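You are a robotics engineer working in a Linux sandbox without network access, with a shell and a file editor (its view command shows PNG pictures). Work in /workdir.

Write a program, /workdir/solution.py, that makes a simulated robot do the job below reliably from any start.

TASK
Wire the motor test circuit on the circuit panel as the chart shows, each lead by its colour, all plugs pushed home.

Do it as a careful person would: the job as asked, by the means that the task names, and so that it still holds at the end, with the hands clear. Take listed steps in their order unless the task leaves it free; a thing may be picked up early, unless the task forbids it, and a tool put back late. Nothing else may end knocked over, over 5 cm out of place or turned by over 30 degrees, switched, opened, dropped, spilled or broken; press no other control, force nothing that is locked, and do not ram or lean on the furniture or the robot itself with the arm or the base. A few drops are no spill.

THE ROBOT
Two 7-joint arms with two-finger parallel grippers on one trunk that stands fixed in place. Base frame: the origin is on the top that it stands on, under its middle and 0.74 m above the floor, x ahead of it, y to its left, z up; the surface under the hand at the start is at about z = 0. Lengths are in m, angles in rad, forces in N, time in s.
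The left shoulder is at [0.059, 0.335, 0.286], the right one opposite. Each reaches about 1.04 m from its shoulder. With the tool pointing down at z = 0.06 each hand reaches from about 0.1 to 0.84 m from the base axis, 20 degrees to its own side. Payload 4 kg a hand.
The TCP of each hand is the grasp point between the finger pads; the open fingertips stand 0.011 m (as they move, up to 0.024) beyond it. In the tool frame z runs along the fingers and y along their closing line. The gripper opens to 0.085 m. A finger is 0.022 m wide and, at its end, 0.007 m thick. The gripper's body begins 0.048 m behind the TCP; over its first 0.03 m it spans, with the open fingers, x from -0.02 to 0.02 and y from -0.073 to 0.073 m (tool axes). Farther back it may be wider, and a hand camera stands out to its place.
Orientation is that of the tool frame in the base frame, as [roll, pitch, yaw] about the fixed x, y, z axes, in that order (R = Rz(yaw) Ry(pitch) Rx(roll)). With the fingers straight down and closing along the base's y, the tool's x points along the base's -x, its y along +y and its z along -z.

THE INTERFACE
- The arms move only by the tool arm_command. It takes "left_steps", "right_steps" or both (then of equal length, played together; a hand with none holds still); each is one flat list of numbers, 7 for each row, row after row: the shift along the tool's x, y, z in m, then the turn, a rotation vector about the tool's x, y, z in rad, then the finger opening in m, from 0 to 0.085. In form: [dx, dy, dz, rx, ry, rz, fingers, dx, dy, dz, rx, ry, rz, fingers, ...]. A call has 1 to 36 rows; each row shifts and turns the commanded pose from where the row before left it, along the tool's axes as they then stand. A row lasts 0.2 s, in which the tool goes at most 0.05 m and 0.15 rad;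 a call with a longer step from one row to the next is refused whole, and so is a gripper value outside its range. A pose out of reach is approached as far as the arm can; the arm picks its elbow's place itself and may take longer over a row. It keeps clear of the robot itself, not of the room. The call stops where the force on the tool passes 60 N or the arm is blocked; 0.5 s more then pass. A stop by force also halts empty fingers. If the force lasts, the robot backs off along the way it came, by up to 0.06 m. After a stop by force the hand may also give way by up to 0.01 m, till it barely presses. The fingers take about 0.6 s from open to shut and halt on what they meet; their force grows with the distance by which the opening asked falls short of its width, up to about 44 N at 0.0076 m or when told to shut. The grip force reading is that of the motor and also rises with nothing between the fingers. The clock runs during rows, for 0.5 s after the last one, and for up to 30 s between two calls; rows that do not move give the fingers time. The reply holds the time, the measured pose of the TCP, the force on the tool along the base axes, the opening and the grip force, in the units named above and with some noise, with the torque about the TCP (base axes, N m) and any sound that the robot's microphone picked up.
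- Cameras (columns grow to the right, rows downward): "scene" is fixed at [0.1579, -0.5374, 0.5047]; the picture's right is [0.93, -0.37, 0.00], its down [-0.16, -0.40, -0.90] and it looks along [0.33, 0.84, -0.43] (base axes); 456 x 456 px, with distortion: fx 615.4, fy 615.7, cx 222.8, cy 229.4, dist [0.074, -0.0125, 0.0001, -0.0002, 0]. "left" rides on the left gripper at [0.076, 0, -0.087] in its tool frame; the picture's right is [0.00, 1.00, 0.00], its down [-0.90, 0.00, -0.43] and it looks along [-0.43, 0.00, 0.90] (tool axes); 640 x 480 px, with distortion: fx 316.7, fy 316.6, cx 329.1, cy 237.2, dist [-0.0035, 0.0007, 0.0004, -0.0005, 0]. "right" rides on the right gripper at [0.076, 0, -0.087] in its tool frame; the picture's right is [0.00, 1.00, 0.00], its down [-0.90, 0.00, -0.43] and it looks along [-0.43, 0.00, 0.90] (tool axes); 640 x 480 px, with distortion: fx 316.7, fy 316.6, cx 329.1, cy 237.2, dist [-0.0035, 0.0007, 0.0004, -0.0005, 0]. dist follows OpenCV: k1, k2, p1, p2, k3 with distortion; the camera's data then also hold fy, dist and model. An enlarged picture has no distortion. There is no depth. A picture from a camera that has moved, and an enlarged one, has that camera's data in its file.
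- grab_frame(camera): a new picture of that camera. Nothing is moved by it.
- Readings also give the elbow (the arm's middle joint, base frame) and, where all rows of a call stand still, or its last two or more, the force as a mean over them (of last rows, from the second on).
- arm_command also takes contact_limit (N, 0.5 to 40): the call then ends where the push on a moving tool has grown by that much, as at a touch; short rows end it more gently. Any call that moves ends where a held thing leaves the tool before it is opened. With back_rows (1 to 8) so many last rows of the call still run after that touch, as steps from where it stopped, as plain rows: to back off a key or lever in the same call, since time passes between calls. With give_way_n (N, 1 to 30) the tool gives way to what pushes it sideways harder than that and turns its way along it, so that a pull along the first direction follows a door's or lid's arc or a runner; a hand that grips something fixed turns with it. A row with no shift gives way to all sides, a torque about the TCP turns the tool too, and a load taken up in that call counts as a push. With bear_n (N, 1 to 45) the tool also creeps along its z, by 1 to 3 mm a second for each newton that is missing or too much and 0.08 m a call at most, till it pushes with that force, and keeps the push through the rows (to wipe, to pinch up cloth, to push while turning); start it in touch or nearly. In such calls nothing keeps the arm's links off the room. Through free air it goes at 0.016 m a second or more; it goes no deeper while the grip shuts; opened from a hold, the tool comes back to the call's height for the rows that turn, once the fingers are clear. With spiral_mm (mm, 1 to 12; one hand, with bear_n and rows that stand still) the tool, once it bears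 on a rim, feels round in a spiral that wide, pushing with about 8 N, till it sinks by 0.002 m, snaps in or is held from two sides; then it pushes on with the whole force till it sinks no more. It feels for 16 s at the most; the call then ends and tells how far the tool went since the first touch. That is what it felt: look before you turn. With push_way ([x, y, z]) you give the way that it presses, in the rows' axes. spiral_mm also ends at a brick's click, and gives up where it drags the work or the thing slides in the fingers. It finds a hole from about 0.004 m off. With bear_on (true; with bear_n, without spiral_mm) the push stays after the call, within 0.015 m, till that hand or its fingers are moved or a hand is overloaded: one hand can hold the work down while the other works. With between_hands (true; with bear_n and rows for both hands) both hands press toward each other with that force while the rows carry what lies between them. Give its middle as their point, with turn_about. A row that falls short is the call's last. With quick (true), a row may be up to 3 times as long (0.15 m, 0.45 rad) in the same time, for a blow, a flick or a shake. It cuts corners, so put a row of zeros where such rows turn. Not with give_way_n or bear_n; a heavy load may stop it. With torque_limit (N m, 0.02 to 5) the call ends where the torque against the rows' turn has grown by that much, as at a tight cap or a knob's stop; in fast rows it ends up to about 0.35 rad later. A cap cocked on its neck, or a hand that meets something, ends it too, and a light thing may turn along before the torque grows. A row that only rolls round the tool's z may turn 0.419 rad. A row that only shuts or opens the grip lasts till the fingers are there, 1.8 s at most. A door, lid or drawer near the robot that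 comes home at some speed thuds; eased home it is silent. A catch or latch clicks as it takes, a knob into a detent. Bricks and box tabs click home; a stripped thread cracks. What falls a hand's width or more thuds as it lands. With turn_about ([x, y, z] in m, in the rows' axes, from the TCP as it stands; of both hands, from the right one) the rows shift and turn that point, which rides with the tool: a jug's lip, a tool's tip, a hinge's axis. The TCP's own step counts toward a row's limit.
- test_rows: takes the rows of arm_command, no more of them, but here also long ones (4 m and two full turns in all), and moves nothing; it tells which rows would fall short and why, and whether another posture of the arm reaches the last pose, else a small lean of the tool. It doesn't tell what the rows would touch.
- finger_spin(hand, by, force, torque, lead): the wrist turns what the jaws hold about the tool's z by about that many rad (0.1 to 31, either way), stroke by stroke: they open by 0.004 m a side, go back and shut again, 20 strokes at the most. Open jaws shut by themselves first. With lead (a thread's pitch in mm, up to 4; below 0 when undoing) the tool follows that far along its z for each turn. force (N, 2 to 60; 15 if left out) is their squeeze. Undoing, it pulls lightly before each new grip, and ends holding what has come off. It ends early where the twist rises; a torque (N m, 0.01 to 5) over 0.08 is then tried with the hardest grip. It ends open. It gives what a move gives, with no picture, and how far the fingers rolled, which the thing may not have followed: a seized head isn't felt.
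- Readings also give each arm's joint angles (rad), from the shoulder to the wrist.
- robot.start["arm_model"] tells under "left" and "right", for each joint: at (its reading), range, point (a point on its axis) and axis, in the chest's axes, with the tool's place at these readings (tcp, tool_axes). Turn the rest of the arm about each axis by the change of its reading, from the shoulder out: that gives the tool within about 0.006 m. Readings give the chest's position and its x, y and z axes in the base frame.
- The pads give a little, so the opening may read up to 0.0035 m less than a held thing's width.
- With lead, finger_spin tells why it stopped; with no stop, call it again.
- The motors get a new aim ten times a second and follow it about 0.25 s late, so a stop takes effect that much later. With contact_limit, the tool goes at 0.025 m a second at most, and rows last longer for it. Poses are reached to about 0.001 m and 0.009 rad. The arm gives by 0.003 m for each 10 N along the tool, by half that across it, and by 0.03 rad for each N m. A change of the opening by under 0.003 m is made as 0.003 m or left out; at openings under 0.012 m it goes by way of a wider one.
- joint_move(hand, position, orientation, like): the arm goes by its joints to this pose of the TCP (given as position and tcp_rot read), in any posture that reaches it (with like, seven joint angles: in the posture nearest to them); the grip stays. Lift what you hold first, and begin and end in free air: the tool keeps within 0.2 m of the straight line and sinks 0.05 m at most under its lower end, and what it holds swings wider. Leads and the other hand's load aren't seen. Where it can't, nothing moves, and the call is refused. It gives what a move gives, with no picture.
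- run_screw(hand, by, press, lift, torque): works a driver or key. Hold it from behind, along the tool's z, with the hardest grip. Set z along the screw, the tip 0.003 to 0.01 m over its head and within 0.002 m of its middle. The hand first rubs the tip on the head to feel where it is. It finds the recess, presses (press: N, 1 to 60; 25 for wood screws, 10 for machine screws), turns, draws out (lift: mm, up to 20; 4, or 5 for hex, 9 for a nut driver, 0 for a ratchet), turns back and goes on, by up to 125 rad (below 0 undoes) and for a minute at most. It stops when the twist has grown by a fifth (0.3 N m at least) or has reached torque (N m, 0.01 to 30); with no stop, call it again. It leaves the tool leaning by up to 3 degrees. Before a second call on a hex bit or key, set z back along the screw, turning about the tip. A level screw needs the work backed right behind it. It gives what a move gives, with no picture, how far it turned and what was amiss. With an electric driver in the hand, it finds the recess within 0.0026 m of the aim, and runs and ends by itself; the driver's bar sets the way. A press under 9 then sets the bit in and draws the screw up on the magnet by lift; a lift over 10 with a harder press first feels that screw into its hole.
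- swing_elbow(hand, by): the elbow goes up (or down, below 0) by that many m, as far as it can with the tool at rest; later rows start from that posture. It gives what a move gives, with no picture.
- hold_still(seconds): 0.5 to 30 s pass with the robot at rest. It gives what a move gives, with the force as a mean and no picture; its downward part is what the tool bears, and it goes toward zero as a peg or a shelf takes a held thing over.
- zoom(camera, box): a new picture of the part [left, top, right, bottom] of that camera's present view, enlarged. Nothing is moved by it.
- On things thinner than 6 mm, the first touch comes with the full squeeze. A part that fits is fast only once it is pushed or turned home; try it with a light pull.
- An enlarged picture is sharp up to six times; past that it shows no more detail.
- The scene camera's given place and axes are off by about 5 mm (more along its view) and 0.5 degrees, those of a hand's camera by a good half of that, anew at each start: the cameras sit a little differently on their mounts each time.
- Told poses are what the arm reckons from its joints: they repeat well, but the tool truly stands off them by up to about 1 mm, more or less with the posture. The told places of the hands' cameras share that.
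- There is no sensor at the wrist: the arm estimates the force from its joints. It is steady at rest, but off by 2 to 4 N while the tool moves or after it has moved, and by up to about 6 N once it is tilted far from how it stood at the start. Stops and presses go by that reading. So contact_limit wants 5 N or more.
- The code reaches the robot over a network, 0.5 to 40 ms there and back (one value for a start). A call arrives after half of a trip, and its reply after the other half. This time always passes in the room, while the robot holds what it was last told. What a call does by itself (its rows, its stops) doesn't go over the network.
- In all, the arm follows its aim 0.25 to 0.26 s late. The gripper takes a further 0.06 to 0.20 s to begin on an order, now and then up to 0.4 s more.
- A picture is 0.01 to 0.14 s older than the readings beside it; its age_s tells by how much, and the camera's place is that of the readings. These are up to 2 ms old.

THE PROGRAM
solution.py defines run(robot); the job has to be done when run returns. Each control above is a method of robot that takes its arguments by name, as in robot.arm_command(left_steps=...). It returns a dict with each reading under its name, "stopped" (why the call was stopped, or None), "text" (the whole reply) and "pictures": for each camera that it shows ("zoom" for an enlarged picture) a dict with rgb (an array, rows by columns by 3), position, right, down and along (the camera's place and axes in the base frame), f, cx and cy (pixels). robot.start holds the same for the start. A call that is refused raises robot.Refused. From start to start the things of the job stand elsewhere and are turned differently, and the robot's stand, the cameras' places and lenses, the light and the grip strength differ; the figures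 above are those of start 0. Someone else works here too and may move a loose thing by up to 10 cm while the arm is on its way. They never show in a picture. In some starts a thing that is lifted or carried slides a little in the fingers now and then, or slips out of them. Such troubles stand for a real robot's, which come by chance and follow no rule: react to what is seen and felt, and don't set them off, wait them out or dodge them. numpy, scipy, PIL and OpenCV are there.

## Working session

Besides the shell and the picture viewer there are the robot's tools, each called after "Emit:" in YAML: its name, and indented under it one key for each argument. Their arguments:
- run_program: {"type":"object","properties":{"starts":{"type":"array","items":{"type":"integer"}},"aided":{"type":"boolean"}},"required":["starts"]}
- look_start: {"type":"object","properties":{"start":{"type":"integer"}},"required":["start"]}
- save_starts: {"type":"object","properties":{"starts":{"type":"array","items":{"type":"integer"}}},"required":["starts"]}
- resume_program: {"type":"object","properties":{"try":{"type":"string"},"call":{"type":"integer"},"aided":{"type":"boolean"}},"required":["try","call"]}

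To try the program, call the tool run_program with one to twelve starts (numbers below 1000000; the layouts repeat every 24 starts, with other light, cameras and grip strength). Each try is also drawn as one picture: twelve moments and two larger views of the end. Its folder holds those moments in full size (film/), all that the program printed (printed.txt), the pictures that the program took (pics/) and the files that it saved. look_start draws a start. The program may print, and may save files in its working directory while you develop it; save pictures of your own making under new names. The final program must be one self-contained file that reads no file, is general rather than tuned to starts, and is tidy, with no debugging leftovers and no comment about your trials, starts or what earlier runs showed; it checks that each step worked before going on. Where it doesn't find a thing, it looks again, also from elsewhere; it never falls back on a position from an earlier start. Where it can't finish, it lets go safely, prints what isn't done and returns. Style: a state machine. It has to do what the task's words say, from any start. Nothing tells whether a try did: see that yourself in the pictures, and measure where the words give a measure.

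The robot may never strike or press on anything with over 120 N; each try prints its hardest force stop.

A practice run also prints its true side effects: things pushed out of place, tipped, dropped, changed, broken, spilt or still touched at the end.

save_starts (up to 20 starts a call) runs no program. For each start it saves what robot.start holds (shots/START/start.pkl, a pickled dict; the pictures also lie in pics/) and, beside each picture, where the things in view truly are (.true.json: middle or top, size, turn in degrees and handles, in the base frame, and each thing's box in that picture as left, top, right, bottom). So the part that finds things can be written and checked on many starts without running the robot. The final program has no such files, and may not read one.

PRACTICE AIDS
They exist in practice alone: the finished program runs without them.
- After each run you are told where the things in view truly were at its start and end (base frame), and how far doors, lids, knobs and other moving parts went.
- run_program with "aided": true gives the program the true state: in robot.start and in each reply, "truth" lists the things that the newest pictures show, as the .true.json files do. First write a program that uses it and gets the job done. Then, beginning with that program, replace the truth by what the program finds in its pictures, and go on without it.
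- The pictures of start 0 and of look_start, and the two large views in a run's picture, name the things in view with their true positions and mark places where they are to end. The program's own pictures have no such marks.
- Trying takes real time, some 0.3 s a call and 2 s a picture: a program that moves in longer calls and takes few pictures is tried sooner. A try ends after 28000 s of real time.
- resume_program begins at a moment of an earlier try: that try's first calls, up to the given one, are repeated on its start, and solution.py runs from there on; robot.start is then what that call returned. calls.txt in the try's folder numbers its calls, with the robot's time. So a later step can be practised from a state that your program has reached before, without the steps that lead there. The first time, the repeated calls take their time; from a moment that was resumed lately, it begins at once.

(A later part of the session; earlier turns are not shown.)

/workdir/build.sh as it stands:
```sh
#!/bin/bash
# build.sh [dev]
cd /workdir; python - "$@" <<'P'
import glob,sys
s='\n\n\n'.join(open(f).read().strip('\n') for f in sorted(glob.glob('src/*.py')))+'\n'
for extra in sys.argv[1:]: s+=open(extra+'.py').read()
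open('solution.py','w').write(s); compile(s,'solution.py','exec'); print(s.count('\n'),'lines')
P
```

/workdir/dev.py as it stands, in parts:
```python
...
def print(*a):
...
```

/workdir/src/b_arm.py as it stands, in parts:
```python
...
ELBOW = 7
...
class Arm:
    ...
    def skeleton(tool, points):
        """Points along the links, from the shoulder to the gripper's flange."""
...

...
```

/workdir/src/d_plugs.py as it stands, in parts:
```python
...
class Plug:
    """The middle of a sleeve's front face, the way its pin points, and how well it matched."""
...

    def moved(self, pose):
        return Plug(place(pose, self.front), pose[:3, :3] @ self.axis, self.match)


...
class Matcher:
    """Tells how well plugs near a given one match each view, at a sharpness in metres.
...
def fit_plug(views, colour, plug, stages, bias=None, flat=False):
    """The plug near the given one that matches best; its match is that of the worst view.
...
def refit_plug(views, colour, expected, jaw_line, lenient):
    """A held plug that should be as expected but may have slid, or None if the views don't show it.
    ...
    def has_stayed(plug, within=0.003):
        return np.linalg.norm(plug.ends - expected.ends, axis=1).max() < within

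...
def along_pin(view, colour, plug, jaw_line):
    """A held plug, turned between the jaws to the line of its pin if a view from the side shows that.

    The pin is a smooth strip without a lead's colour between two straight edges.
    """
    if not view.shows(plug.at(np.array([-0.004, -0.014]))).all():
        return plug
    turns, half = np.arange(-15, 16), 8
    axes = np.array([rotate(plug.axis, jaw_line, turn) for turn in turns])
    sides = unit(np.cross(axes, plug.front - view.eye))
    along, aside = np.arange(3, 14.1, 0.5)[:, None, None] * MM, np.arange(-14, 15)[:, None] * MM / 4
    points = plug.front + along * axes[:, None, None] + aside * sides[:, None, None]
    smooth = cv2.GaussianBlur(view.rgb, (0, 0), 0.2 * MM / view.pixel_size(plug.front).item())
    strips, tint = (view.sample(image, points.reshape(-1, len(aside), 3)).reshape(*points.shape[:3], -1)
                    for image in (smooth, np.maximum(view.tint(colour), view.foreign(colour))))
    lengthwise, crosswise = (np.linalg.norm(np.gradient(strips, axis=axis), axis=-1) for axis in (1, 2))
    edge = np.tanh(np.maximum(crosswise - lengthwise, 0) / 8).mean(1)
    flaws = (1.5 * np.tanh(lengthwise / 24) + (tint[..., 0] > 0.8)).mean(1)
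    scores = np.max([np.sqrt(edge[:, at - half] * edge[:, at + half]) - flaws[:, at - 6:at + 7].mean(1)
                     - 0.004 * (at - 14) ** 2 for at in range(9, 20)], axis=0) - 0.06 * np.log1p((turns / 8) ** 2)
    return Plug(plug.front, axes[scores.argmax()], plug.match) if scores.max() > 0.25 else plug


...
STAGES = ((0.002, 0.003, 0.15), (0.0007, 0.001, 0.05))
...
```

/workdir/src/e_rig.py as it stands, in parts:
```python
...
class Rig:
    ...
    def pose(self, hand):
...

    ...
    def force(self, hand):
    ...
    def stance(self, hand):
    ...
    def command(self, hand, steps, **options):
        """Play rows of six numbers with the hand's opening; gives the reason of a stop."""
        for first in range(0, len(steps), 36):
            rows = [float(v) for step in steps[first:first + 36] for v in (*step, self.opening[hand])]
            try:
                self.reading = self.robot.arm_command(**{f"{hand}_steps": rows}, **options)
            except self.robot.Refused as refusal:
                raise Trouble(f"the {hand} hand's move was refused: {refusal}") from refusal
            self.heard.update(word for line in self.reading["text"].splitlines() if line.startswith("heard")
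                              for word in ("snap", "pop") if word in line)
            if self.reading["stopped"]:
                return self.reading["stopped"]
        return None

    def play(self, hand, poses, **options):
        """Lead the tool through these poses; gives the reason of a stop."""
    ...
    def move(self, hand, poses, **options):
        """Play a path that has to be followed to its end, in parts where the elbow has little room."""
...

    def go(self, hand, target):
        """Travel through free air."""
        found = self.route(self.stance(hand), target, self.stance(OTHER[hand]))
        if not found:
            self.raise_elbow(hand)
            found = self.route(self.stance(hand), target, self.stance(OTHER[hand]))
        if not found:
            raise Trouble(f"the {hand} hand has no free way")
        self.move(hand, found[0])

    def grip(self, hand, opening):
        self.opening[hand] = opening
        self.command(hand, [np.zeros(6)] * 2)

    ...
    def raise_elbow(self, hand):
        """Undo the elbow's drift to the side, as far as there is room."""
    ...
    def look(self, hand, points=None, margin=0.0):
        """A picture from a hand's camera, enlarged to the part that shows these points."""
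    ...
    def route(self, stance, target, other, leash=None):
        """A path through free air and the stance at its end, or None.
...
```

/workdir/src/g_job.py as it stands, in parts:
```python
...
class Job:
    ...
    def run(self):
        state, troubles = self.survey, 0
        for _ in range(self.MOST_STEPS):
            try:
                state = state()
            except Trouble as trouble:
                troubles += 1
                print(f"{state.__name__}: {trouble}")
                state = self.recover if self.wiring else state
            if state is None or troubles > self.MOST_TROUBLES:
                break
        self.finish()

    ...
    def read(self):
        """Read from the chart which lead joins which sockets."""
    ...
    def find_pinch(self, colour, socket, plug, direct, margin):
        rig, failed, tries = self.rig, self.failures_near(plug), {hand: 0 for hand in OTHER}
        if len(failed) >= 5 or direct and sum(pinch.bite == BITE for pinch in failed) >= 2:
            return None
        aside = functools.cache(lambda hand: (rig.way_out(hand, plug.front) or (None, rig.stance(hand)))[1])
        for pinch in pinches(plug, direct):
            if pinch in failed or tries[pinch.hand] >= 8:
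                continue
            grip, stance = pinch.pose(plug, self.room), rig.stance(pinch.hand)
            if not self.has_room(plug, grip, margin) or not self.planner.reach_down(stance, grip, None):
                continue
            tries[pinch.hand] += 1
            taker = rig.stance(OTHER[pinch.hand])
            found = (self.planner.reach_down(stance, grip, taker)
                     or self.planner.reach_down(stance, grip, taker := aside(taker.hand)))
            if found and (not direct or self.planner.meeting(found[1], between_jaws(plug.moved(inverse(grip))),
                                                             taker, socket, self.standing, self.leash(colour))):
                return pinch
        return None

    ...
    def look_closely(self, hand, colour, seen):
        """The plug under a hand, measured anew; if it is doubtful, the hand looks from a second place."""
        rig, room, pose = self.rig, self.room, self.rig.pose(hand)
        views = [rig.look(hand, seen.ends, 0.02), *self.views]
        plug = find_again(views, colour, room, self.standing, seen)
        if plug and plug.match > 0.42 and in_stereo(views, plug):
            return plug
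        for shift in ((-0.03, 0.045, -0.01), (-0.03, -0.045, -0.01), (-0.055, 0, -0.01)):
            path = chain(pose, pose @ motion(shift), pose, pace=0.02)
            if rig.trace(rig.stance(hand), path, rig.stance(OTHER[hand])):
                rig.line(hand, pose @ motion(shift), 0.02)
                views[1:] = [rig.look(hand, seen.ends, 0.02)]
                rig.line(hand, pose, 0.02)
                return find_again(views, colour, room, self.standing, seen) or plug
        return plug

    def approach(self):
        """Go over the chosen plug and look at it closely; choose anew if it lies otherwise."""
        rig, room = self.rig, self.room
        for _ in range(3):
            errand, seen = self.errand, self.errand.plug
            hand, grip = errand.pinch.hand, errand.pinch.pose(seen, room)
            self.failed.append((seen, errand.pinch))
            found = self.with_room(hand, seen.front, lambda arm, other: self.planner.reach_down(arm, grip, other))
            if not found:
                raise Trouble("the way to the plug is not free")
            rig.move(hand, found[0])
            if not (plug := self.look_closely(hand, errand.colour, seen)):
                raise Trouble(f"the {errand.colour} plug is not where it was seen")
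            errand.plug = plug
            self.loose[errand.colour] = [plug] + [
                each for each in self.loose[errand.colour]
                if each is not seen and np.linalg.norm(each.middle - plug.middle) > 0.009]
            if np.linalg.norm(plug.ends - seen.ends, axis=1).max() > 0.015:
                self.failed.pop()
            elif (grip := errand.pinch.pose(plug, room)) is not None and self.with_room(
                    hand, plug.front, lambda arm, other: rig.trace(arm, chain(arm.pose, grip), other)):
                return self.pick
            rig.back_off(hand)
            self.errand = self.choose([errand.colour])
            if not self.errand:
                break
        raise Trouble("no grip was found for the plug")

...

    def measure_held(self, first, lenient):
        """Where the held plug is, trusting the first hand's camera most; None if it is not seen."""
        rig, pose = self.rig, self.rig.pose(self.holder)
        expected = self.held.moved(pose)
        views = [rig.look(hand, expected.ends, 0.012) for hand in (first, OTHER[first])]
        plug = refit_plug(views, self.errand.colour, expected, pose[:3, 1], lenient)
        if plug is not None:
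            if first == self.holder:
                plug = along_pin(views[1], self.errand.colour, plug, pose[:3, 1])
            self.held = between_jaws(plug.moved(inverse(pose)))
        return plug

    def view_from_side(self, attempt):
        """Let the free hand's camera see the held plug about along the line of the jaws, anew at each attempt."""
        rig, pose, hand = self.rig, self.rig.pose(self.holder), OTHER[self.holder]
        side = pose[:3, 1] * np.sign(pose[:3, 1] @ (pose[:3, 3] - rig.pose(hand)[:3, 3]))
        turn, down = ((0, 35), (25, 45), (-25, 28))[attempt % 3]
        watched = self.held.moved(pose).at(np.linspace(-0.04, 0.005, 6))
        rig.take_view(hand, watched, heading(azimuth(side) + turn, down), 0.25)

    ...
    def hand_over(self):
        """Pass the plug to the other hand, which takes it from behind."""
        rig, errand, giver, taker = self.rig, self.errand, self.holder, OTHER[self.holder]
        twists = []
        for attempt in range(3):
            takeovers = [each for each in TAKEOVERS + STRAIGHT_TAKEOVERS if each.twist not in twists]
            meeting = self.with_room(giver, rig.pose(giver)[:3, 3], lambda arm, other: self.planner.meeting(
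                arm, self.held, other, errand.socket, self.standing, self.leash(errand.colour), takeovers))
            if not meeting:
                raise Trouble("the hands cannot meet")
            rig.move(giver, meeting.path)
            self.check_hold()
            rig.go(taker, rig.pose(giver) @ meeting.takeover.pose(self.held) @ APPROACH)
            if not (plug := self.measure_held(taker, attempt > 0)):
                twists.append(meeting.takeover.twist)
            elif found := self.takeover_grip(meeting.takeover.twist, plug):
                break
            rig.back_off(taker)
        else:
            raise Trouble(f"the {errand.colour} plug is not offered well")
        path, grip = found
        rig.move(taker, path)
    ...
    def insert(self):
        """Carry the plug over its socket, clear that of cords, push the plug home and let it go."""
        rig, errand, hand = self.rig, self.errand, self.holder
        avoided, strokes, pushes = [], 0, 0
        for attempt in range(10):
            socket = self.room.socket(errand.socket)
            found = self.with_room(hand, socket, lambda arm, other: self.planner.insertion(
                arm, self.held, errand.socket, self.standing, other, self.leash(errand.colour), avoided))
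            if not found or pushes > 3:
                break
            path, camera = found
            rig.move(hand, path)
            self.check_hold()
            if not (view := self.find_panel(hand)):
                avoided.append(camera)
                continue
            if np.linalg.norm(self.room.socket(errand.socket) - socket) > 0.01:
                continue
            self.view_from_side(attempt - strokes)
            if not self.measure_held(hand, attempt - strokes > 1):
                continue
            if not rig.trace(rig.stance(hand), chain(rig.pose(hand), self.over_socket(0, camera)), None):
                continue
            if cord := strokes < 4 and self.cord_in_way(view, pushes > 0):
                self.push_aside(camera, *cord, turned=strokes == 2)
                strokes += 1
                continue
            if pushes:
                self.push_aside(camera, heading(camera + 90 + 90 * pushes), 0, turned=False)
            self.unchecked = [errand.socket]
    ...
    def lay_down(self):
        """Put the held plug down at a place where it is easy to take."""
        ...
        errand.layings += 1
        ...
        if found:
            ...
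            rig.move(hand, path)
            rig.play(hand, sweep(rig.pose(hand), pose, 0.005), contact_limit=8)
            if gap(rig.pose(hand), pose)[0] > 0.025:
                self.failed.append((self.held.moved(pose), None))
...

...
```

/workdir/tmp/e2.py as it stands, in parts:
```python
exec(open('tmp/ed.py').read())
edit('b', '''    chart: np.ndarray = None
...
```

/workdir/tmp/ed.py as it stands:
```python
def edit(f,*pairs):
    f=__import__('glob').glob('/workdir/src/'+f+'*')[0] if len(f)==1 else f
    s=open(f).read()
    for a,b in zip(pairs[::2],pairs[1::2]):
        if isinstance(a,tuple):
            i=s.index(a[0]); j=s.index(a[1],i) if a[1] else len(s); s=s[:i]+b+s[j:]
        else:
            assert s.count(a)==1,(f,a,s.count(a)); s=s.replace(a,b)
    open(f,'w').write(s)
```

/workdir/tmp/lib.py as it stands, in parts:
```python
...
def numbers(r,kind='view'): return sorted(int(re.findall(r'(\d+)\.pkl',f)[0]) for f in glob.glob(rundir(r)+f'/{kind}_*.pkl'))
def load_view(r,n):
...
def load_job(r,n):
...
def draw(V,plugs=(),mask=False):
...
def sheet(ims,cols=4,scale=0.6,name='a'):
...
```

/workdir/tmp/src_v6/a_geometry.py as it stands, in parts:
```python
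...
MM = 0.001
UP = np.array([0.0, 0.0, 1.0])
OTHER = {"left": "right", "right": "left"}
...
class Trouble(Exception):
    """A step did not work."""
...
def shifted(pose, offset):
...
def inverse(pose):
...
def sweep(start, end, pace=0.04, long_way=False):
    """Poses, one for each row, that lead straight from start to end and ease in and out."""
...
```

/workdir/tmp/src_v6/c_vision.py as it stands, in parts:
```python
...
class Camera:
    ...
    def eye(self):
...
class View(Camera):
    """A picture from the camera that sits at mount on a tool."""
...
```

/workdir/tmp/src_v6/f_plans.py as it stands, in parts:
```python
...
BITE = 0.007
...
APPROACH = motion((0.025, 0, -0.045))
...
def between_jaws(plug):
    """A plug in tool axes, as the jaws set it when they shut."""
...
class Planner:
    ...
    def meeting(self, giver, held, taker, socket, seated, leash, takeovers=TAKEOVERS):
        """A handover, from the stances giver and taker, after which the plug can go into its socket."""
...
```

```bash
cd /workdir && export OMP_NUM_THREADS=1 && cat tmp/mv.py; python tmp/mv.py 031:58 1320 1328;  python tmp/mv.py 031:58 1400 1408; sed -n '1321,1329p;1402,1408p' runs/031_start58/calls.txt | cut -c1-200; python - <<'P'
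exec(open('/workdir/tmp/lib.py').read())
for n in (1320,1330,1403,1408):
    j=load_job('031:58',n); r=j.rig
    for h in OTHER: s=r.stance(h); print(n,h,s.pose[:3,3],s.pose[:3,2],s.joints.round(1),s.skeleton[ELBOW],r.force(h))
P
```

```text
import pickle,numpy as np,sys
exec(open('/workdir/tmp/lib.py').read())
f=open(rundir(sys.argv[1])+'/moves.pkl','rb')
while True:
    try: m=pickle.load(f)
    except EOFError: break
    if int(sys.argv[2])<=m[0]<=int(sys.argv[3]):
        a,b=m[3],m[4][-1]; print(m[0],m[1],'from',a[:3,3],'z',a[:3,2].round(1),'cam %.0f'%azimuth(a[:3,0]),'to',b[:3,3],'z',b[:3,2].round(1),'cam %.0f'%azimuth(b[:3,0]),len(m[4]),m[6] and m[6][:60] or '')
1322 right from [ 0.341 -0.007  0.197] z [ 0.   0.7 -0.7] cam 158 to [ 0.36  -0.533  0.22 ] z [ 0. -0. -1.] cam 90 44 
1323 left from [0.367 0.277 0.278] z [-0.1 -0.2 -1. ] cam -151 to [ 0.245 -0.049  0.143] z [ 0.3  0.  -1. ] cam -180 15 
1325 left from [ 0.244 -0.048  0.143] z [ 0.3  0.  -1. ] cam 180 to [ 0.263 -0.048  0.076] z [ 0.3  0.  -1. ] cam -180 16 
1327 left from [ 0.262 -0.049  0.076] z [ 0.3 -0.  -1. ] cam 180 to [ 0.262 -0.049  0.098] z [ 0.3 -0.  -1. ] cam 180 6 
1328 left from [ 0.261 -0.048  0.097] z [ 0.3 -0.  -1. ] cam -180 to [ 0.262 -0.049  0.146] z [ 0.3 -0.  -1. ] cam 180 5 
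1404 left from [0.331 0.152 0.179] z [-0.6 -0.5 -0.6] cam 90 to [0.448 0.164 0.16 ] z [ 0. -0. -1.] cam 120 11 
1405 left from [0.447 0.163 0.16 ] z [ 0. -0. -1.] cam 120 to [0.448 0.164 0.026] z [ 0. -0. -1.] cam 120 28 stopped in row 28 (left hand): the force on the tool passed 
1407 left from [0.45  0.164 0.036] z [ 0. -0. -1.] cam 120 to [0.439 0.181 0.16 ] z [ 0. -0. -1.] cam 120 9 
1321 2654.5 s arm_command
1322 2656.8 s arm_command
1323 2660.6 s arm_command
1324 2660.6 s zoom
1325 2664.7 s arm_command
1326 2665.7 s arm_command
1327 2667.6 s arm_command
1328 2669.4 s arm_command
1329 2672.6 s arm_command
1402 2839.2 s arm_command
1403 2839.2 s zoom
1404 2842.4 s arm_command
1405 2848.4 s arm_command
1406 2849.6 s arm_command
1407 2852.1 s arm_command
1408 2853.7 s arm_command
1320 left [0.367 0.277 0.278] [-0.053 -0.231 -0.972] [ 0.1  0.1  0.2  1.9 -0.3  1.2  2.8] [0.096 0.333 0.705] [ 2.2 -0.4 -1.7]
1320 right [ 0.341 -0.007  0.197] [ 0.027  0.719 -0.694] [-0.2  0.4 -0.7  2.3 -1.3  0.4 -2.9] [ 0.227 -0.377  0.669] [-1.3 -0.8  0.4]
1330 left [0.44  0.267 0.219] [-0.006 -0.002 -1.   ] [ 0.   0.3 -0.2  1.8  0.1  1.   2.9] [0.178 0.333 0.69 ] [ 2.3 -2.   0.1]
1330 right [ 0.36  -0.533  0.221] [-0.002 -0.003 -1.   ] [-1.5  0.6 -1.4  1.9  0.7  1.2  1.4] [ 0.064 -0.575  0.628] [-0.3  1.9 -0.7]
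1403 left [0.331 0.152 0.179] [-0.575 -0.528 -0.625] [ 0.5  0.7  0.7  1.8 -0.8  1.7 -0.7] [0.316 0.207 0.596] [ 3.7 -1.8 -0.6]
1403 right [0.277 0.085 0.271] [ 0.244  0.566 -0.788] [ 0.9  0.1 -0.2  2.2 -0.3  0.3  1.4] [ 0.083 -0.31   0.705] [-0.3  0.7 -0.8]
1408 left [0.439 0.183 0.23 ] [ 0.01  -0.004 -1.   ] [ 1.2  0.5  1.3  1.8 -0.6  1.2 -1.9] [0.145 0.126 0.644] [ 1.3 -1.9 -2.4]
1408 right [0.277 0.085 0.271] [ 0.244  0.566 -0.788] [ 0.9  0.1 -0.2  2.2 -0.3  0.3  1.4] [ 0.083 -0.31   0.705] [ 0.   0.5 -0.8]
```

```bash
cd /workdir && export OMP_NUM_THREADS=1 OPENBLAS_NUM_THREADS=1 && cat > tmp/t63.py <<'P'
exec(open('/workdir/tmp/lib.py').read())
# first failed measurement of a state
ims=[]
for spec in sys.argv[1:]:
    a,b,n=spec.split(':'); r=a+':'+b; n=int(n); job=load_job(r,n); N=[k for k in numbers(r) if k>n]
    k=next(x for x,y in zip(N,N[1:]) if y==x+1 and load_view(r,x).hand!=load_view(r,y).hand and load_view(r,x).focus>900)
    V=[load_view(r,k),load_view(r,k+1)]; pose=[v for v in V if v.hand==job.holder][0].tool; ex=job.held.moved(pose); c=job.errand.colour
    f=fit_plug(V,c,ex,STAGES); M=Matcher(V,c,ex,0.0007); M2=Matcher(V,c,f,0.0007)
    print(spec,k,c,'exp',M(ex.front[None],ex.axis[None]).ravel(),'fit',M2(f.front[None],f.axis[None]).ravel(),'d',np.linalg.norm(f.ends-ex.ends,axis=1).round(4), [round(fit_plug([v],c,ex,STAGES[1:]).match,2) for v in V])
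    ims+=[draw(v,[ex]) for v in V]
sheet(ims,4,0.5)
P
python tmp/t63.py 031:45:184 031:45:496 031:71:46 031:71:121 031:71:216 031:58:1385
```

```text
031:45:184 187 blue exp [0.383] fit [0.546] d [0.006 0.005] [np.float64(0.54), 0.0]
031:45:496 499 yellow exp [-0.136 -0.067] fit [0.809 0.372] d [0.008 0.009] [np.float64(0.82), np.float64(0.43)]
031:71:46 50 blue exp [-0.029  0.22 ] fit [0.125 0.51 ] d [0.002 0.003] [np.float64(0.13), np.float64(0.79)]
031:71:121 125 blue exp [0.037 0.2  ] fit [0.068 0.518] d [0.001 0.001] [np.float64(0.2), np.float64(0.87)]
031:71:216 221 yellow exp [0.17  0.245] fit [ 0.183 -0.216] d [0.007 0.017] [np.float64(0.23), np.float64(0.76)]
031:58:1385 1388 green exp [0.075 0.409] fit [0.286 0.555] d [0.005 0.009] [np.float64(0.34), np.float64(0.63)]
```

View /workdir/tmp/a.png

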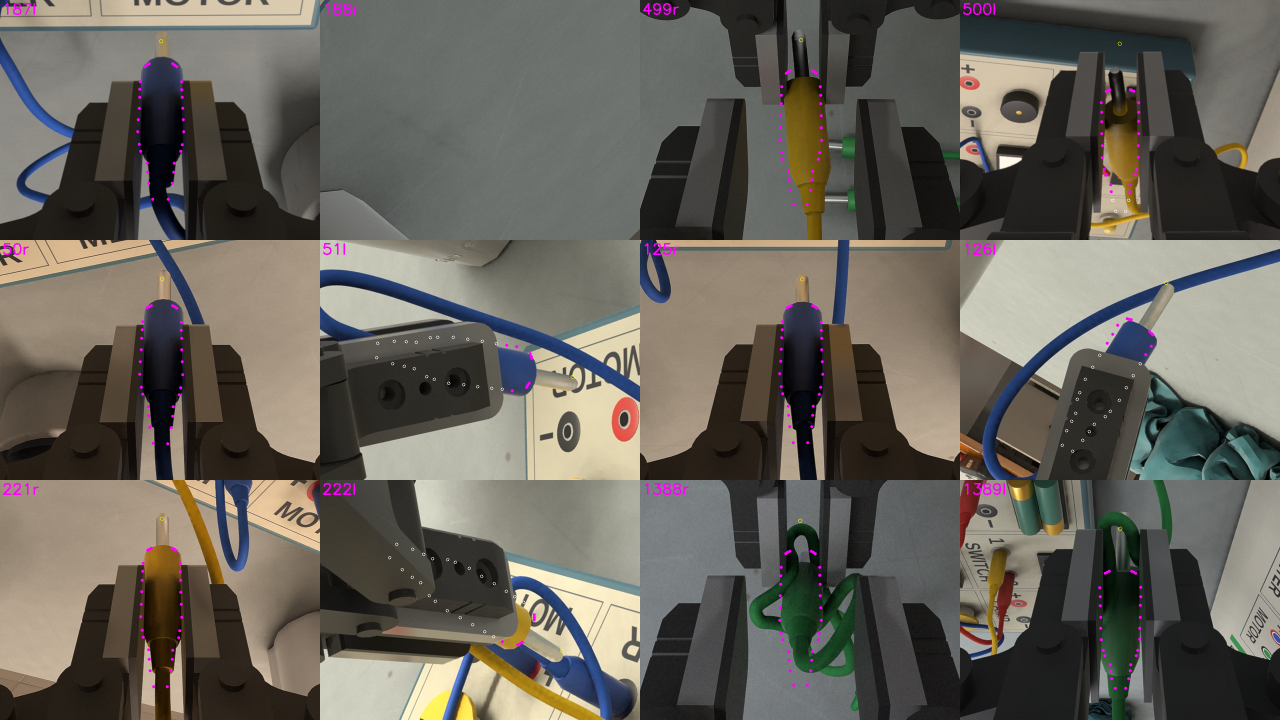

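```bash
cd /workdir && export OMP_NUM_THREADS=1 OPENBLAS_NUM_THREADS=1 && grep -n "\.go(" src/*.py && python - <<'P'
exec(open('tmp/ed.py').read())
edit('d','''    """A held plug, turned between the jaws to the line of its pin if a view from the side shows that.
''','''    """A held plug, turned between the jaws to the line of its pin; None if a view from the side shows no pin there.
''',
'''.all():
        return plug
    turns, half''','''.all():
        return None
    turns, half''',
'if scores.max() > 0.25 else plug','if scores.max() > 0.25 else None')
edit('g',('    def measure_held(self, first, lenient):','    def view_from_side('),'''    def measure_held(self, first, lenient):
        """Where the held plug is, trusting the first hand's camera most; None if it is not seen.

        A plug that is about to go into a socket has to show its pin if it seems to have slid.
        """
        rig, pose, colour = self.rig, self.rig.pose(self.holder), self.errand.colour
        expected = self.held.moved(pose)
        views = [rig.look(hand, expected.ends, 0.012) for hand in (first, OTHER[first])]
        plug = refit_plug(views, colour, expected, pose[:3, 1], lenient)
        if plug and first == self.holder:
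            plug = along_pin(views[1], colour, plug, pose[:3, 1]) or (plug if plug.offset(expected) < 0.004 else None)
        if plug:
            self.held = between_jaws(plug.moved(inverse(pose)))
        return plug

''',
'''            rig.go(taker, rig.pose(giver) @ meeting.takeover.pose(self.held) @ APPROACH)
''','''            if not rig.go(taker, rig.pose(giver) @ meeting.takeover.pose(self.held) @ APPROACH):
                continue
''',
'''        for attempt in range(3):
            takeovers''','''        for attempt in range(4):
            takeovers''',
'avoided, strokes, pushes = [], 0, 0','avoided, strokes, pushes, misses = [], 0, 0, 0',
'if not found or pushes > 3:','if not found or pushes > 3 or misses > 4:',
'''            if not self.measure_held(hand, attempt - strokes > 1):
''','''            if not self.measure_held(hand, attempt - strokes > 1):
                misses += 1
''',
'direct and sum(pinch.bite == BITE for pinch in failed) >= 2:','direct and sum(pinch.bite == BITE for pinch in filter(None, failed)) >= 2:',
'''                raise Trouble(f"the {errand.colour} plug is not where it was seen")''','''                self.failed += [(seen, None)] * 2
                raise Trouble(f"the {errand.colour} plug is not where it was seen")''',
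'if np.linalg.norm(plug.ends - seen.ends, axis=1).max() > 0.015:','if plug.offset(seen) > 0.015:',
'''            rig.play(hand, sweep(rig.pose(hand), pose, 0.005), contact_limit=8)
''','''            near = shifted(pose, 0.01 * UP)
            rig.play(hand, sweep(rig.pose(hand), near, 0.005) + sweep(near, pose, 0.002), contact_limit=8)
''',
'            except Trouble as trouble:\n                troubles += 1','            except (Trouble, ValueError, IndexError, cv2.error) as trouble:\n                troubles += 1')
edit('d','''    def moved(self, pose):
        return Plug(''','''    def offset(self, other):
        """How far the ends of two plugs are apart, at the most."""
        return np.linalg.norm(self.ends - other.ends, axis=1).max()

    def moved(self, pose):
        return Plug(''',
'        return np.linalg.norm(plug.ends - expected.ends, axis=1).max() < within','        return plug.offset(expected) < within')
edit('e',('    def go(self, hand, target):','    def grip('),'''    def go(self, hand, target):
        """Travel through free air; tells whether there was a way."""
        if not (found := self.route(self.stance(hand), target, self.stance(OTHER[hand]))):
            self.raise_elbow(hand)
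            found = self.route(self.stance(hand), target, self.stance(OTHER[hand]))
        if found:
            self.move(hand, found[0])
        return bool(found)

''')
P
cat > tmp/t54.py <<'P'
exec(open('/workdir/tmp/lib.py').read())
D=pickle.load(open('tmp/h1.pkl','rb'))+pickle.load(open('tmp/h2.pkl','rb'))
VS=[(View(p,t,np.eye(4),s),j) for p,t,s,j in pickle.load(open('tmp/h_views.pkl','rb'))]
tilt=lambda ax: np.degrees(np.arccos(min(-ax[2],1)))
n=0
for i,((r,a,b,c,ex,p,t),(v,jaw)) in enumerate(zip(D,VS)):
    p=Plug(**p); ex=Plug(**ex); q=along_pin(v,c,p,jaw); n+=q is None
    if p.offset(ex)>0.0035: print(i,r,b,c,round(p.offset(ex)*1000,1),q is not None, round(tilt(p.axis)-t['tilt']))
print(n,len(D))
def H(x,z,a): return Plug(np.array([x,0,z])*MM,np.array([np.sin(np.radians(a)),0,np.cos(np.radians(a))]))
V=[load_view('031:58',n) for n in (182,183)]; pose=V[0].tool
print(along_pin(V[1],'blue',H(-0.4,43.4,-21).moved(pose),pose[:3,1]))
P
python tmp/t54.py; awk '/^INSERT #78/,/^LET/' runs/031_start58/log.txt | grep held
```

```text
src/g_job.py:425:            rig.go(taker, rig.pose(giver) @ meeting.takeover.pose(self.held) @ APPROACH)
0 027:35 49 blue 7.7 True 12
46 024:37 239 red 3.7 True 7
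50 024:47 122 blue 3.9 False 2
51 024:47 164 blue 3.6 False -4
57 026:47 585 green 3.5 True -4
58 026:47 663 blue 4.3 False 2
71 021:13 48 yellow 5.8 False 4
111 021:21 73 blue 3.9 True 1
114 021:21 213 yellow 3.8 True 1
34 136
None
   held [ 2.3 38. ] ang -5 moved [-1.   0.5] 20 m 0.69 w 10.8 err [ 1.3 -2.2  0.2] tilt 69/3
   held [ 3.1 37.6] ang 20 moved [ 0.8 -0.4] 25 m 0.72 w 10.8 err [-0.6  0.1  0.8] tilt 65/23
```

```bash
cd /workdir && export OMP_NUM_THREADS=1 OPENBLAS_NUM_THREADS=1 && cat > tmp/t64.py <<'P'
exec(open('/workdir/tmp/lib.py').read())
ims=[]
for spec in sys.argv[1:]:
    a,b,n=spec.split(':'); r=a+':'+b; n=int(n); job=load_job(r,n); N=[k for k in numbers(r) if k>n]
    k=next(x for x,y in zip(N,N[1:]) if y==x+1 and load_view(r,x).hand!=load_view(r,y).hand and load_view(r,x).focus>900)
    V=[load_view(r,k),load_view(r,k+1)]; pose=V[0].tool; ex=job.held.moved(pose); c=job.errand.colour
    p=refit_plug(V,c,ex,pose[:3,1],False); q=p and along_pin(V[1],c,p,pose[:3,1])
    ang=lambda x: x and ((t:=x.moved(inverse(pose))).front.round(4),np.degrees(np.arctan2(t.axis[0],t.axis[2])).round())
    print(spec,k,ang(ex),ang(p),ang(q))
    ims+=[draw(V[0],[p]),draw(V[1],[p]),draw(V[1],[q])]
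sheet(ims,3,0.6)
P
python tmp/t64.py 031:58:78; grep -h -B3 "probe" runs/031_start*/log.txt | grep "held" | sed 's/.*tilt //' | awk -F/ '{d=(90-$1)-$2; if(d<0)d=-d; h[d]++} END{for(k in h) printf "%s:%s ",k,h[k]}'
```

```text
031:58:78 82 (array([0.003, 0.   , 0.038]), np.float64(15.0)) (array([0.002, 0.   , 0.038]), np.float64(-5.0)) None
0:37 1:22 2:12 4:1 39:1 90:2 
```

View /workdir/tmp/a.png

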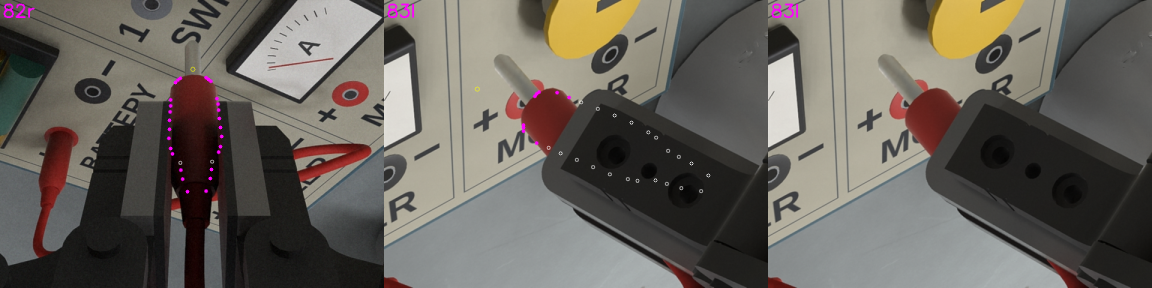

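```bash
cd /workdir && ./build.sh dev
```

```text
2575 lines
```

Emit:
run_program:
  starts: [34,82,53,76,95,41,46,69]
  aided: true

```text
start 34: the program ran to its end; ended at 1162 s after 536 calls; force stops 0; side effects: none; picture: runs/032_start34/film.png
truly, at the start (base frame, m): red patch lead middle [0.308, 0.304, 0.002]; red plug middle [0.207, 0.26, 0.006], turned -58.0 degrees; red plug middle [0.225, 0.231, 0.006], turned -58.0 degrees; yellow patch lead middle [0.532, 0.288, 0.002]; yellow plug middle [0.426, 0.258, 0.006], turned -66.0 degrees; yellow plug middle [0.44, 0.227, 0.006], turned -66.0 degrees; blue patch lead middle [0.399, 0.187, 0.002]; blue plug middle [0.307, 0.247, 0.006], turned -115.0 degrees; blue plug middle [0.293, 0.216, 0.006], turned -115.0 degrees; green patch lead middle [0.492, 0.083, 0.002]; green plug middle [0.396, 0.138, 0.006], turned -111.0 degrees; green plug middle [0.384, 0.106, 0.006], turned -111.0 degrees; wiring chart middle [0.549, -0.173, 0.133], turned -90.0 degrees; circuit panel middle [0.238, -0.117, 0.028], turned -91.0 degrees
truly, at the end (base frame, m): red patch lead middle [0.268, -0.083, 0.066]; red plug middle [0.27, -0.014, 0.05], turned 99.0 degrees; red plug middle [0.268, -0.134, 0.05], turned -130.0 degrees; yellow patch lead middle [0.209, -0.147, 0.065]; yellow plug middle [0.177, -0.099, 0.05], turned 60.0 degrees; yellow plug middle [0.269, -0.1, 0.051], turned -119.0 degrees; blue patch lead middle [0.193, -0.121, 0.067]; blue plug middle [0.176, -0.185, 0.05], turned -87.0 degrees; blue plug middle [0.177, -0.133, 0.05], turned 81.0 degrees; green patch lead middle [0.206, -0.153, 0.078]; green plug middle [0.176, -0.219, 0.05], turned -54.0 degrees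; green plug middle [0.269, -0.048, 0.05], turned -17.0 degrees; circuit panel middle [0.238, -0.117, 0.028], turned -91.0 degrees; wiring chart middle [0.549, -0.173, 0.133], turned -90.0 degrees
insert: the red plug did not go into BATTERY +
insert: the green plug did not go into MOTOR -
unplug: the plug in BATTERY - cannot be reached
done: all plugs are home
t=1162 calls=536

start 82: the program ran to its end; ended at 756 s after 389 calls; force stops 0; side effects: none; picture: runs/032_start82/film.png
truly, at the start (base frame, m): red patch lead middle [0.308, 0.304, 0.002]; red plug middle [0.207, 0.26, 0.006], turned -58.0 degrees; red plug middle [0.225, 0.231, 0.006], turned -58.0 degrees; yellow patch lead middle [0.532, 0.288, 0.002]; yellow plug middle [0.426, 0.258, 0.006], turned -66.0 degrees; yellow plug middle [0.44, 0.227, 0.006], turned -66.0 degrees; blue patch lead middle [0.399, 0.187, 0.002]; blue plug middle [0.307, 0.247, 0.006], turned -115.0 degrees; blue plug middle [0.293, 0.216, 0.006], turned -115.0 degrees; green patch lead middle [0.492, 0.083, 0.002]; green plug middle [0.396, 0.138, 0.006], turned -111.0 degrees; green plug middle [0.384, 0.106, 0.006], turned -111.0 degrees; wiring chart middle [0.549, -0.173, 0.133], turned -90.0 degrees; circuit panel middle [0.238, -0.117, 0.028], turned -91.0 degrees
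truly, at the end (base frame, m): red patch lead middle [0.262, -0.087, 0.069]; red plug middle [0.268, -0.133, 0.05], turned -39.0 degrees; red plug middle [0.268, -0.013, 0.05], turned -83.0 degrees; yellow patch lead middle [0.226, -0.156, 0.104]; yellow plug middle [0.176, -0.099, 0.05], turned 50.0 degrees; yellow plug middle [0.268, -0.1, 0.05], turned -106.0 degrees; blue patch lead middle [0.182, -0.204, 0.067]; blue plug middle [0.176, -0.185, 0.05], turned 114.0 degrees; blue plug middle [0.176, -0.133, 0.05], turned 73.0 degrees; green patch lead middle [0.224, -0.108, 0.096]; green plug middle [0.175, -0.219, 0.05], turned -79.0 degrees; green plug middle [0.268, -0.048, 0.05], turned -74.0 degrees; circuit panel middle [0.237, -0.116, 0.028], turned -90.0 degrees; wiring chart middle [0.549, -0.173, 0.133], turned -90.0 degrees
done: all plugs are home
t=756 calls=389

start 53: the program ran to its end; ended at 773 s after 407 calls; force stops 0; side effects: none; picture: runs/032_start53/film.png
truly, at the start (base frame, m): red patch lead middle [0.347, 0.249, 0.002]; red plug middle [0.262, 0.319, 0.006], turned -118.0 degrees; red plug middle [0.244, 0.291, 0.006], turned -121.0 degrees; yellow patch lead middle [0.321, 0.143, 0.002]; yellow plug middle [0.212, 0.157, 0.006], turned -88.0 degrees; yellow plug middle [0.212, 0.123, 0.006], turned -88.0 degrees; blue patch lead middle [0.381, 0.28, 0.004]; blue plug middle [0.282, 0.234, 0.006], turned -58.0 degrees; blue plug middle [0.301, 0.202, 0.006], turned -53.0 degrees; green patch lead middle [0.56, 0.101, 0.002]; green plug middle [0.449, 0.106, 0.006], turned -84.0 degrees; green plug middle [0.453, 0.072, 0.006], turned -84.0 degrees; circuit panel middle [0.25, -0.1, 0.028],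 turned -116.0 degrees; wiring chart middle [0.541, -0.268, 0.133], turned -92.0 degrees
truly, at the end (base frame, m): red patch lead middle [0.341, -0.095, 0.119]; red plug middle [0.27, -0.128, 0.051], turned 176.0 degrees; red plug middle [0.322, -0.02, 0.05], turned -101.0 degrees; yellow patch lead middle [0.261, -0.036, 0.071]; yellow plug middle [0.285, -0.098, 0.05], turned -92.0 degrees; yellow plug middle [0.202, -0.058, 0.05], turned -49.0 degrees; blue patch lead middle [0.135, -0.151, 0.06]; blue plug middle [0.165, -0.135, 0.05], turned 55.0 degrees; blue plug middle [0.187, -0.089, 0.05], turned 50.0 degrees; green patch lead middle [0.25, -0.111, 0.075]; green plug middle [0.15, -0.166, 0.05], turned 5.0 degrees; green plug middle [0.307, -0.051, 0.05], turned -85.0 degrees; circuit panel middle [0.25, -0.1, 0.028], turned -116.0 degrees; wiring chart middle [0.541, -0.268, 0.133], turned -92.0 degrees
insert: the yellow plug did not go into SWITCH 1
done: all plugs are home
t=773 calls=407

start 76: the program ran to its end; ended at 784 s after 423 calls; force stops 0; side effects: none; picture: runs/032_start76/film.png
truly, at the start (base frame, m): red patch lead middle [0.414, 0.403, 0.002]; red plug middle [0.31, 0.363, 0.006], turned -57.0 degrees; red plug middle [0.328, 0.334, 0.006], turned -57.0 degrees; yellow patch lead middle [0.528, 0.278, 0.002]; yellow plug middle [0.418, 0.267, 0.006], turned -75.0 degrees; yellow plug middle [0.427, 0.234, 0.006], turned -75.0 degrees; blue patch lead middle [0.362, 0.137, 0.002]; blue plug middle [0.256, 0.148, 0.006], turned -96.0 degrees; blue plug middle [0.252, 0.114, 0.006], turned -96.0 degrees; green patch lead middle [0.537, 0.064, 0.002]; green plug middle [0.445, 0.127, 0.006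], turned -116.0 degrees; green plug middle [0.431, 0.096, 0.006], turned -116.0 degrees; circuit panel middle [0.274, -0.094, 0.028], turned -101.0 degrees; wiring chart middle [0.542, -0.226, 0.133], turned -94.0 degrees
truly, at the end (base frame, m): red patch lead middle [0.303, -0.023, 0.078]; red plug middle [0.302, -0.116, 0.05], turned -110.0 degrees; red plug middle [0.324, 0.002, 0.05], turned -98.0 degrees; yellow patch lead middle [0.284, -0.043, 0.077]; yellow plug middle [0.218, -0.065, 0.05], turned 27.0 degrees; yellow plug middle [0.308, -0.083, 0.05], turned 144.0 degrees; blue patch lead middle [0.16, -0.142, 0.052]; blue plug middle [0.201, -0.149, 0.05], turned 59.0 degrees; blue plug middle [0.211, -0.099, 0.05], turned 69.0 degrees; green patch lead middle [0.249, -0.115, 0.072]; green plug middle [0.195, -0.183, 0.05], turned 57.0 degrees; green plug middle [0.318, -0.032, 0.05], turned -60.0 degrees; circuit panel middle [0.274, -0.093, 0.028], turned -101.0 degrees; teal t-shirt middle [0.282, -0.707, 0.044], its own corners (two of the hem, then the upper outer ends) [[0.274, -0.613, 0.004], [0.301, -0.717, 0.002], [0.153, -0.626, 0.012], [0.342, -0.638, 0.001]], the middle of its top edge [0.25, -0.818, 0.004], 12% lying open; wiring chart middle [0.542, -0.226, 0.133], turned -94.0 degrees; calculator middle [0.57, -0.63, 0.01], turned -82.0 degrees
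insert: the yellow plug did not go into SWITCH 1
done: all plugs are home
t=784 calls=423

start 95: the program ran to its end; ended at 918 s after 480 calls; force stops 1, the hardest at 60 N; side effects: none; picture: runs/032_start95/film.png
truly, at the start (base frame, m): red patch lead middle [0.403, 0.389, 0.002]; red plug middle [0.3, 0.349, 0.006], turned -60.0 degrees; red plug middle [0.317, 0.32, 0.006], turned -60.0 degrees; yellow patch lead middle [0.436, 0.254, 0.002]; yellow plug middle [0.326, 0.263, 0.006], turned -86.0 degrees; yellow plug middle [0.328, 0.229, 0.006], turned -85.0 degrees; blue patch lead middle [0.33, 0.199, 0.002]; blue plug middle [0.219, 0.192, 0.006], turned -78.0 degrees; blue plug middle [0.227, 0.159, 0.006], turned -78.0 degrees; green patch lead middle [0.469, 0.096, 0.002]; green plug middle [0.361, 0.122, 0.006], turned -95.0 degrees; green plug middle [0.359, 0.088, 0.006], turned -95.0 degrees; circuit panel middle [0.261, -0.098, 0.028], turned -88.0 degrees; wiring chart middle [0.547, -0.183, 0.133], turned -91.0 degrees
truly, at the end (base frame, m): red patch lead middle [0.274, -0.034, 0.093]; red plug middle [0.289, 0.005, 0.05], turned -52.0 degrees; red plug middle [0.292, -0.115, 0.05], turned 4.0 degrees; yellow patch lead middle [0.274, -0.085, 0.077]; yellow plug middle [0.2, -0.083, 0.05], turned 2.0 degrees; yellow plug middle [0.292, -0.081, 0.05], turned -104.0 degrees; blue patch lead middle [0.144, -0.154, 0.115]; blue plug middle [0.202, -0.169, 0.05], turned -37.0 degrees; blue plug middle [0.201, -0.117, 0.05], turned 83.0 degrees; green patch lead middle [0.254, -0.09, 0.087]; green plug middle [0.203, -0.203, 0.05], turned -63.0 degrees; green plug middle [0.29, -0.029, 0.05], turned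 -63.0 degrees; circuit panel middle [0.261, -0.098, 0.028], turned -88.0 degrees; teal t-shirt middle [0.282, -0.707, 0.044], its own corners (two of the hem, then the upper outer ends) [[0.274, -0.613, 0.004], [0.301, -0.717, 0.002], [0.153, -0.626, 0.012], [0.342, -0.638, 0.001]], the middle of its top edge [0.25, -0.818, 0.004], 12% lying open; wiring chart middle [0.547, -0.183, 0.133], turned -91.0 degrees
pick: the left hand did not arrive (stopped in row 3 (left hand): the held thing left the tool; the commanded 
pick: the left elbow has no room
hand_over: the right hand did not arrive (stopped in row 5 (right hand): the force on the tool passed its limi
done: all plugs are home
t=918 calls=480

start 41: the program ran to its end; ended at 781 s after 420 calls; force stops 0; side effects: none; picture: runs/032_start41/film.png
truly, at the start (base frame, m): red patch lead middle [0.282, 0.568, 0.002]; yellow patch lead middle [0.474, 0.594, 0.002]; yellow plug middle [0.364, 0.585, 0.006], turned -76.0 degrees; yellow plug middle [0.372, 0.552, 0.006], turned -76.0 degrees; blue patch lead middle [0.547, 0.373, 0.002]; blue plug middle [0.437, 0.385, 0.006], turned -87.0 degrees; blue plug middle [0.438, 0.351, 0.006], turned -87.0 degrees; green patch lead middle [0.395, 0.427, 0.002]; green plug middle [0.287, 0.452, 0.006], turned -94.0 degrees; green plug middle [0.284, 0.418, 0.006], turned -94.0 degrees; wiring chart middle [0.56, 0.093, 0.133], turned -90.0 degrees; circuit panel middle [0.267, 0.176, 0.028], turned -92.0 degrees
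truly, at the end (base frame, m): red patch lead middle [0.299, 0.194, 0.08]; yellow patch lead middle [0.284, 0.236, 0.078]; yellow plug middle [0.207, 0.195, 0.05], turned 121.0 degrees; yellow plug middle [0.299, 0.192, 0.05], turned -78.0 degrees; blue patch lead middle [0.168, 0.171, 0.079]; blue plug middle [0.204, 0.109, 0.05], turned -126.0 degrees; blue plug middle [0.206, 0.161, 0.05], turned 72.0 degrees; green patch lead middle [0.26, 0.156, 0.124]; green plug middle [0.203, 0.075, 0.05], turned -112.0 degrees; green plug middle [0.3, 0.244, 0.05], turned -81.0 degrees; teal t-shirt middle [0.282, -0.407, 0.044], its own corners (two of the hem, then the upper outer ends) [[0.274, -0.313, 0.004], [0.302, -0.417, 0.002], [0.154, -0.326, 0.012], [0.342, -0.338, 0.001]], the middle of its top edge [0.25, -0.518, 0.004], 12% lying open; circuit panel middle [0.267, 0.176, 0.028], turned -92.0 degrees; calculator middle [0.57, -0.33, 0.01], turned -82.0 degrees; wiring chart middle [0.56, 0.093, 0.133], turned -90.0 degrees
hand_over: the yellow plug is not offered well
hand_over: the left hand did not arrive (stopped in row 3 (left hand): the held thing left the tool; the comma
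done: all plugs are home
t=781 calls=420

start 46: the program ran to its end; ended at 558 s after 327 calls; force stops 0; side effects: none; picture: runs/032_start46/film.png
truly, at the start (base frame, m): red patch lead middle [0.402, 0.633, 0.002]; red plug middle [0.3, 0.657, 0.006], turned -107.0 degrees; red plug middle [0.29, 0.624, 0.006], turned -107.0 degrees; yellow patch lead middle [0.574, 0.606, 0.002]; yellow plug middle [0.464, 0.614, 0.006], turned -85.0 degrees; yellow plug middle [0.466, 0.58, 0.006], turned -85.0 degrees; blue patch lead middle [0.377, 0.466, 0.002]; blue plug middle [0.268, 0.449, 0.006], turned -72.0 degrees; blue plug middle [0.278, 0.416, 0.006], turned -72.0 degrees; green patch lead middle [0.483, 0.544, 0.002]; green plug middle [0.375, 0.514, 0.006], turned -57.0 degrees; green plug middle [0.394, 0.484, 0.006], turned -55.0 degrees; wiring chart middle [0.61, 0.119, 0.133], turned -90.0 degrees; circuit panel middle [0.312, 0.204, 0.028], turned -102.0 degrees; teal t-shirt middle [0.332, -0.357, 0.044], its own corners (two of the hem, then the upper outer ends) [[0.324, -0.263, 0.004], [0.352, -0.368, 0.002], [0.204, -0.276, 0.012], [0.392, -0.288, 0.001]], the middle of its top edge [0.3, -0.468, 0.004], 12% lying open; calculator middle [0.62, -0.28, 0.01], turned -82.0 degrees
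truly, at the end (base frame, m): red patch lead middle [0.395, 0.228, 0.124]; red plug middle [0.339, 0.181, 0.05], turned -155.0 degrees; red plug middle [0.363, 0.299, 0.05], turned -88.0 degrees; yellow patch lead middle [0.301, 0.256, 0.063]; yellow plug middle [0.256, 0.233, 0.05], turned 46.0 degrees; yellow plug middle [0.346, 0.214, 0.05], turned -57.0 degrees; blue patch lead middle [0.22, 0.223, 0.075]; blue plug middle [0.239, 0.149, 0.05], turned 87.0 degrees; blue plug middle [0.249, 0.2, 0.05], turned 38.0 degrees; green patch lead middle [0.315, 0.199, 0.089]; green plug middle [0.232, 0.115, 0.05], turned 116.0 degrees; green plug middle [0.356, 0.265, 0.05], turned -85.0 degrees; circuit panel middle [0.312, 0.204, 0.028], turned -102.0 degrees; wiring chart middle [0.61, 0.119, 0.133], turned -90.0 degrees
done: all plugs are home
t=558 calls=327

start 69: the program ran to its end; ended at 1150 s after 617 calls; force stops 0; side effects: none; picture: runs/032_start69/film.png
truly, at the start (base frame, m): red patch lead middle [0.361, 0.598, 0.002]; red plug middle [0.25, 0.604, 0.006], turned -84.0 degrees; red plug middle [0.254, 0.57, 0.006], turned -84.0 degrees; yellow patch lead middle [0.522, 0.564, 0.002]; yellow plug middle [0.412, 0.554, 0.006], turned -76.0 degrees; yellow plug middle [0.421, 0.521, 0.006], turned -76.0 degrees; blue patch lead middle [0.318, 0.365, 0.002]; blue plug middle [0.216, 0.409, 0.006], turned -104.0 degrees; blue plug middle [0.208, 0.376, 0.006], turned -104.0 degrees; green patch lead middle [0.462, 0.411, 0.002]; green plug middle [0.353, 0.429, 0.006], turned -91.0 degrees; green plug middle [0.352, 0.395, 0.006], turned -91.0 degrees; wiring chart middle [0.541, 0.14, 0.133], turned -93.0 degrees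; circuit panel middle [0.256, 0.156, 0.028], turned -99.0 degrees; calculator middle [0.57, -0.33, 0.01], turned -82.0 degrees
truly, at the end (base frame, m): red patch lead middle [0.299, 0.178, 0.06]; red plug middle [0.284, 0.134, 0.05], turned 174.0 degrees; yellow patch lead middle [0.268, 0.225, 0.074]; yellow plug middle [0.198, 0.182, 0.05], turned 126.0 degrees; yellow plug middle [0.289, 0.168, 0.05], turned -58.0 degrees; blue patch lead middle [0.235, 0.115, 0.068]; blue plug middle [0.185, 0.097, 0.05], turned 130.0 degrees; blue plug middle [0.193, 0.148, 0.05], turned -3.0 degrees; green patch lead middle [0.245, 0.14, 0.131]; green plug middle [0.18, 0.063, 0.05], turned -103.0 degrees; green plug middle [0.297, 0.219, 0.05], turned -89.0 degrees; teal t-shirt middle [0.282, -0.407, 0.044], its own corners (two of the hem, then the upper outer ends) [[0.274, -0.313, 0.004], [0.302, -0.417, 0.002], [0.154, -0.326, 0.012], [0.342, -0.338, 0.001]], the middle of its top edge [0.25, -0.518, 0.004], 12% lying open; circuit panel middle [0.256, 0.155, 0.028], turned -99.0 degrees; calculator middle [0.57, -0.33, 0.01], turned -82.0 degrees; wiring chart middle [0.541, 0.14, 0.133], turned -93.0 degrees
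read: the chart could not be read
hand_over: the hands cannot meet
insert: the blue plug did not go into METER -
hand_over: the hands cannot meet
insert: the blue plug did not go into MOTOR +
insert: the red plug did not go into SWITCH 2
done: all plugs are home
t=1150 calls=617
```

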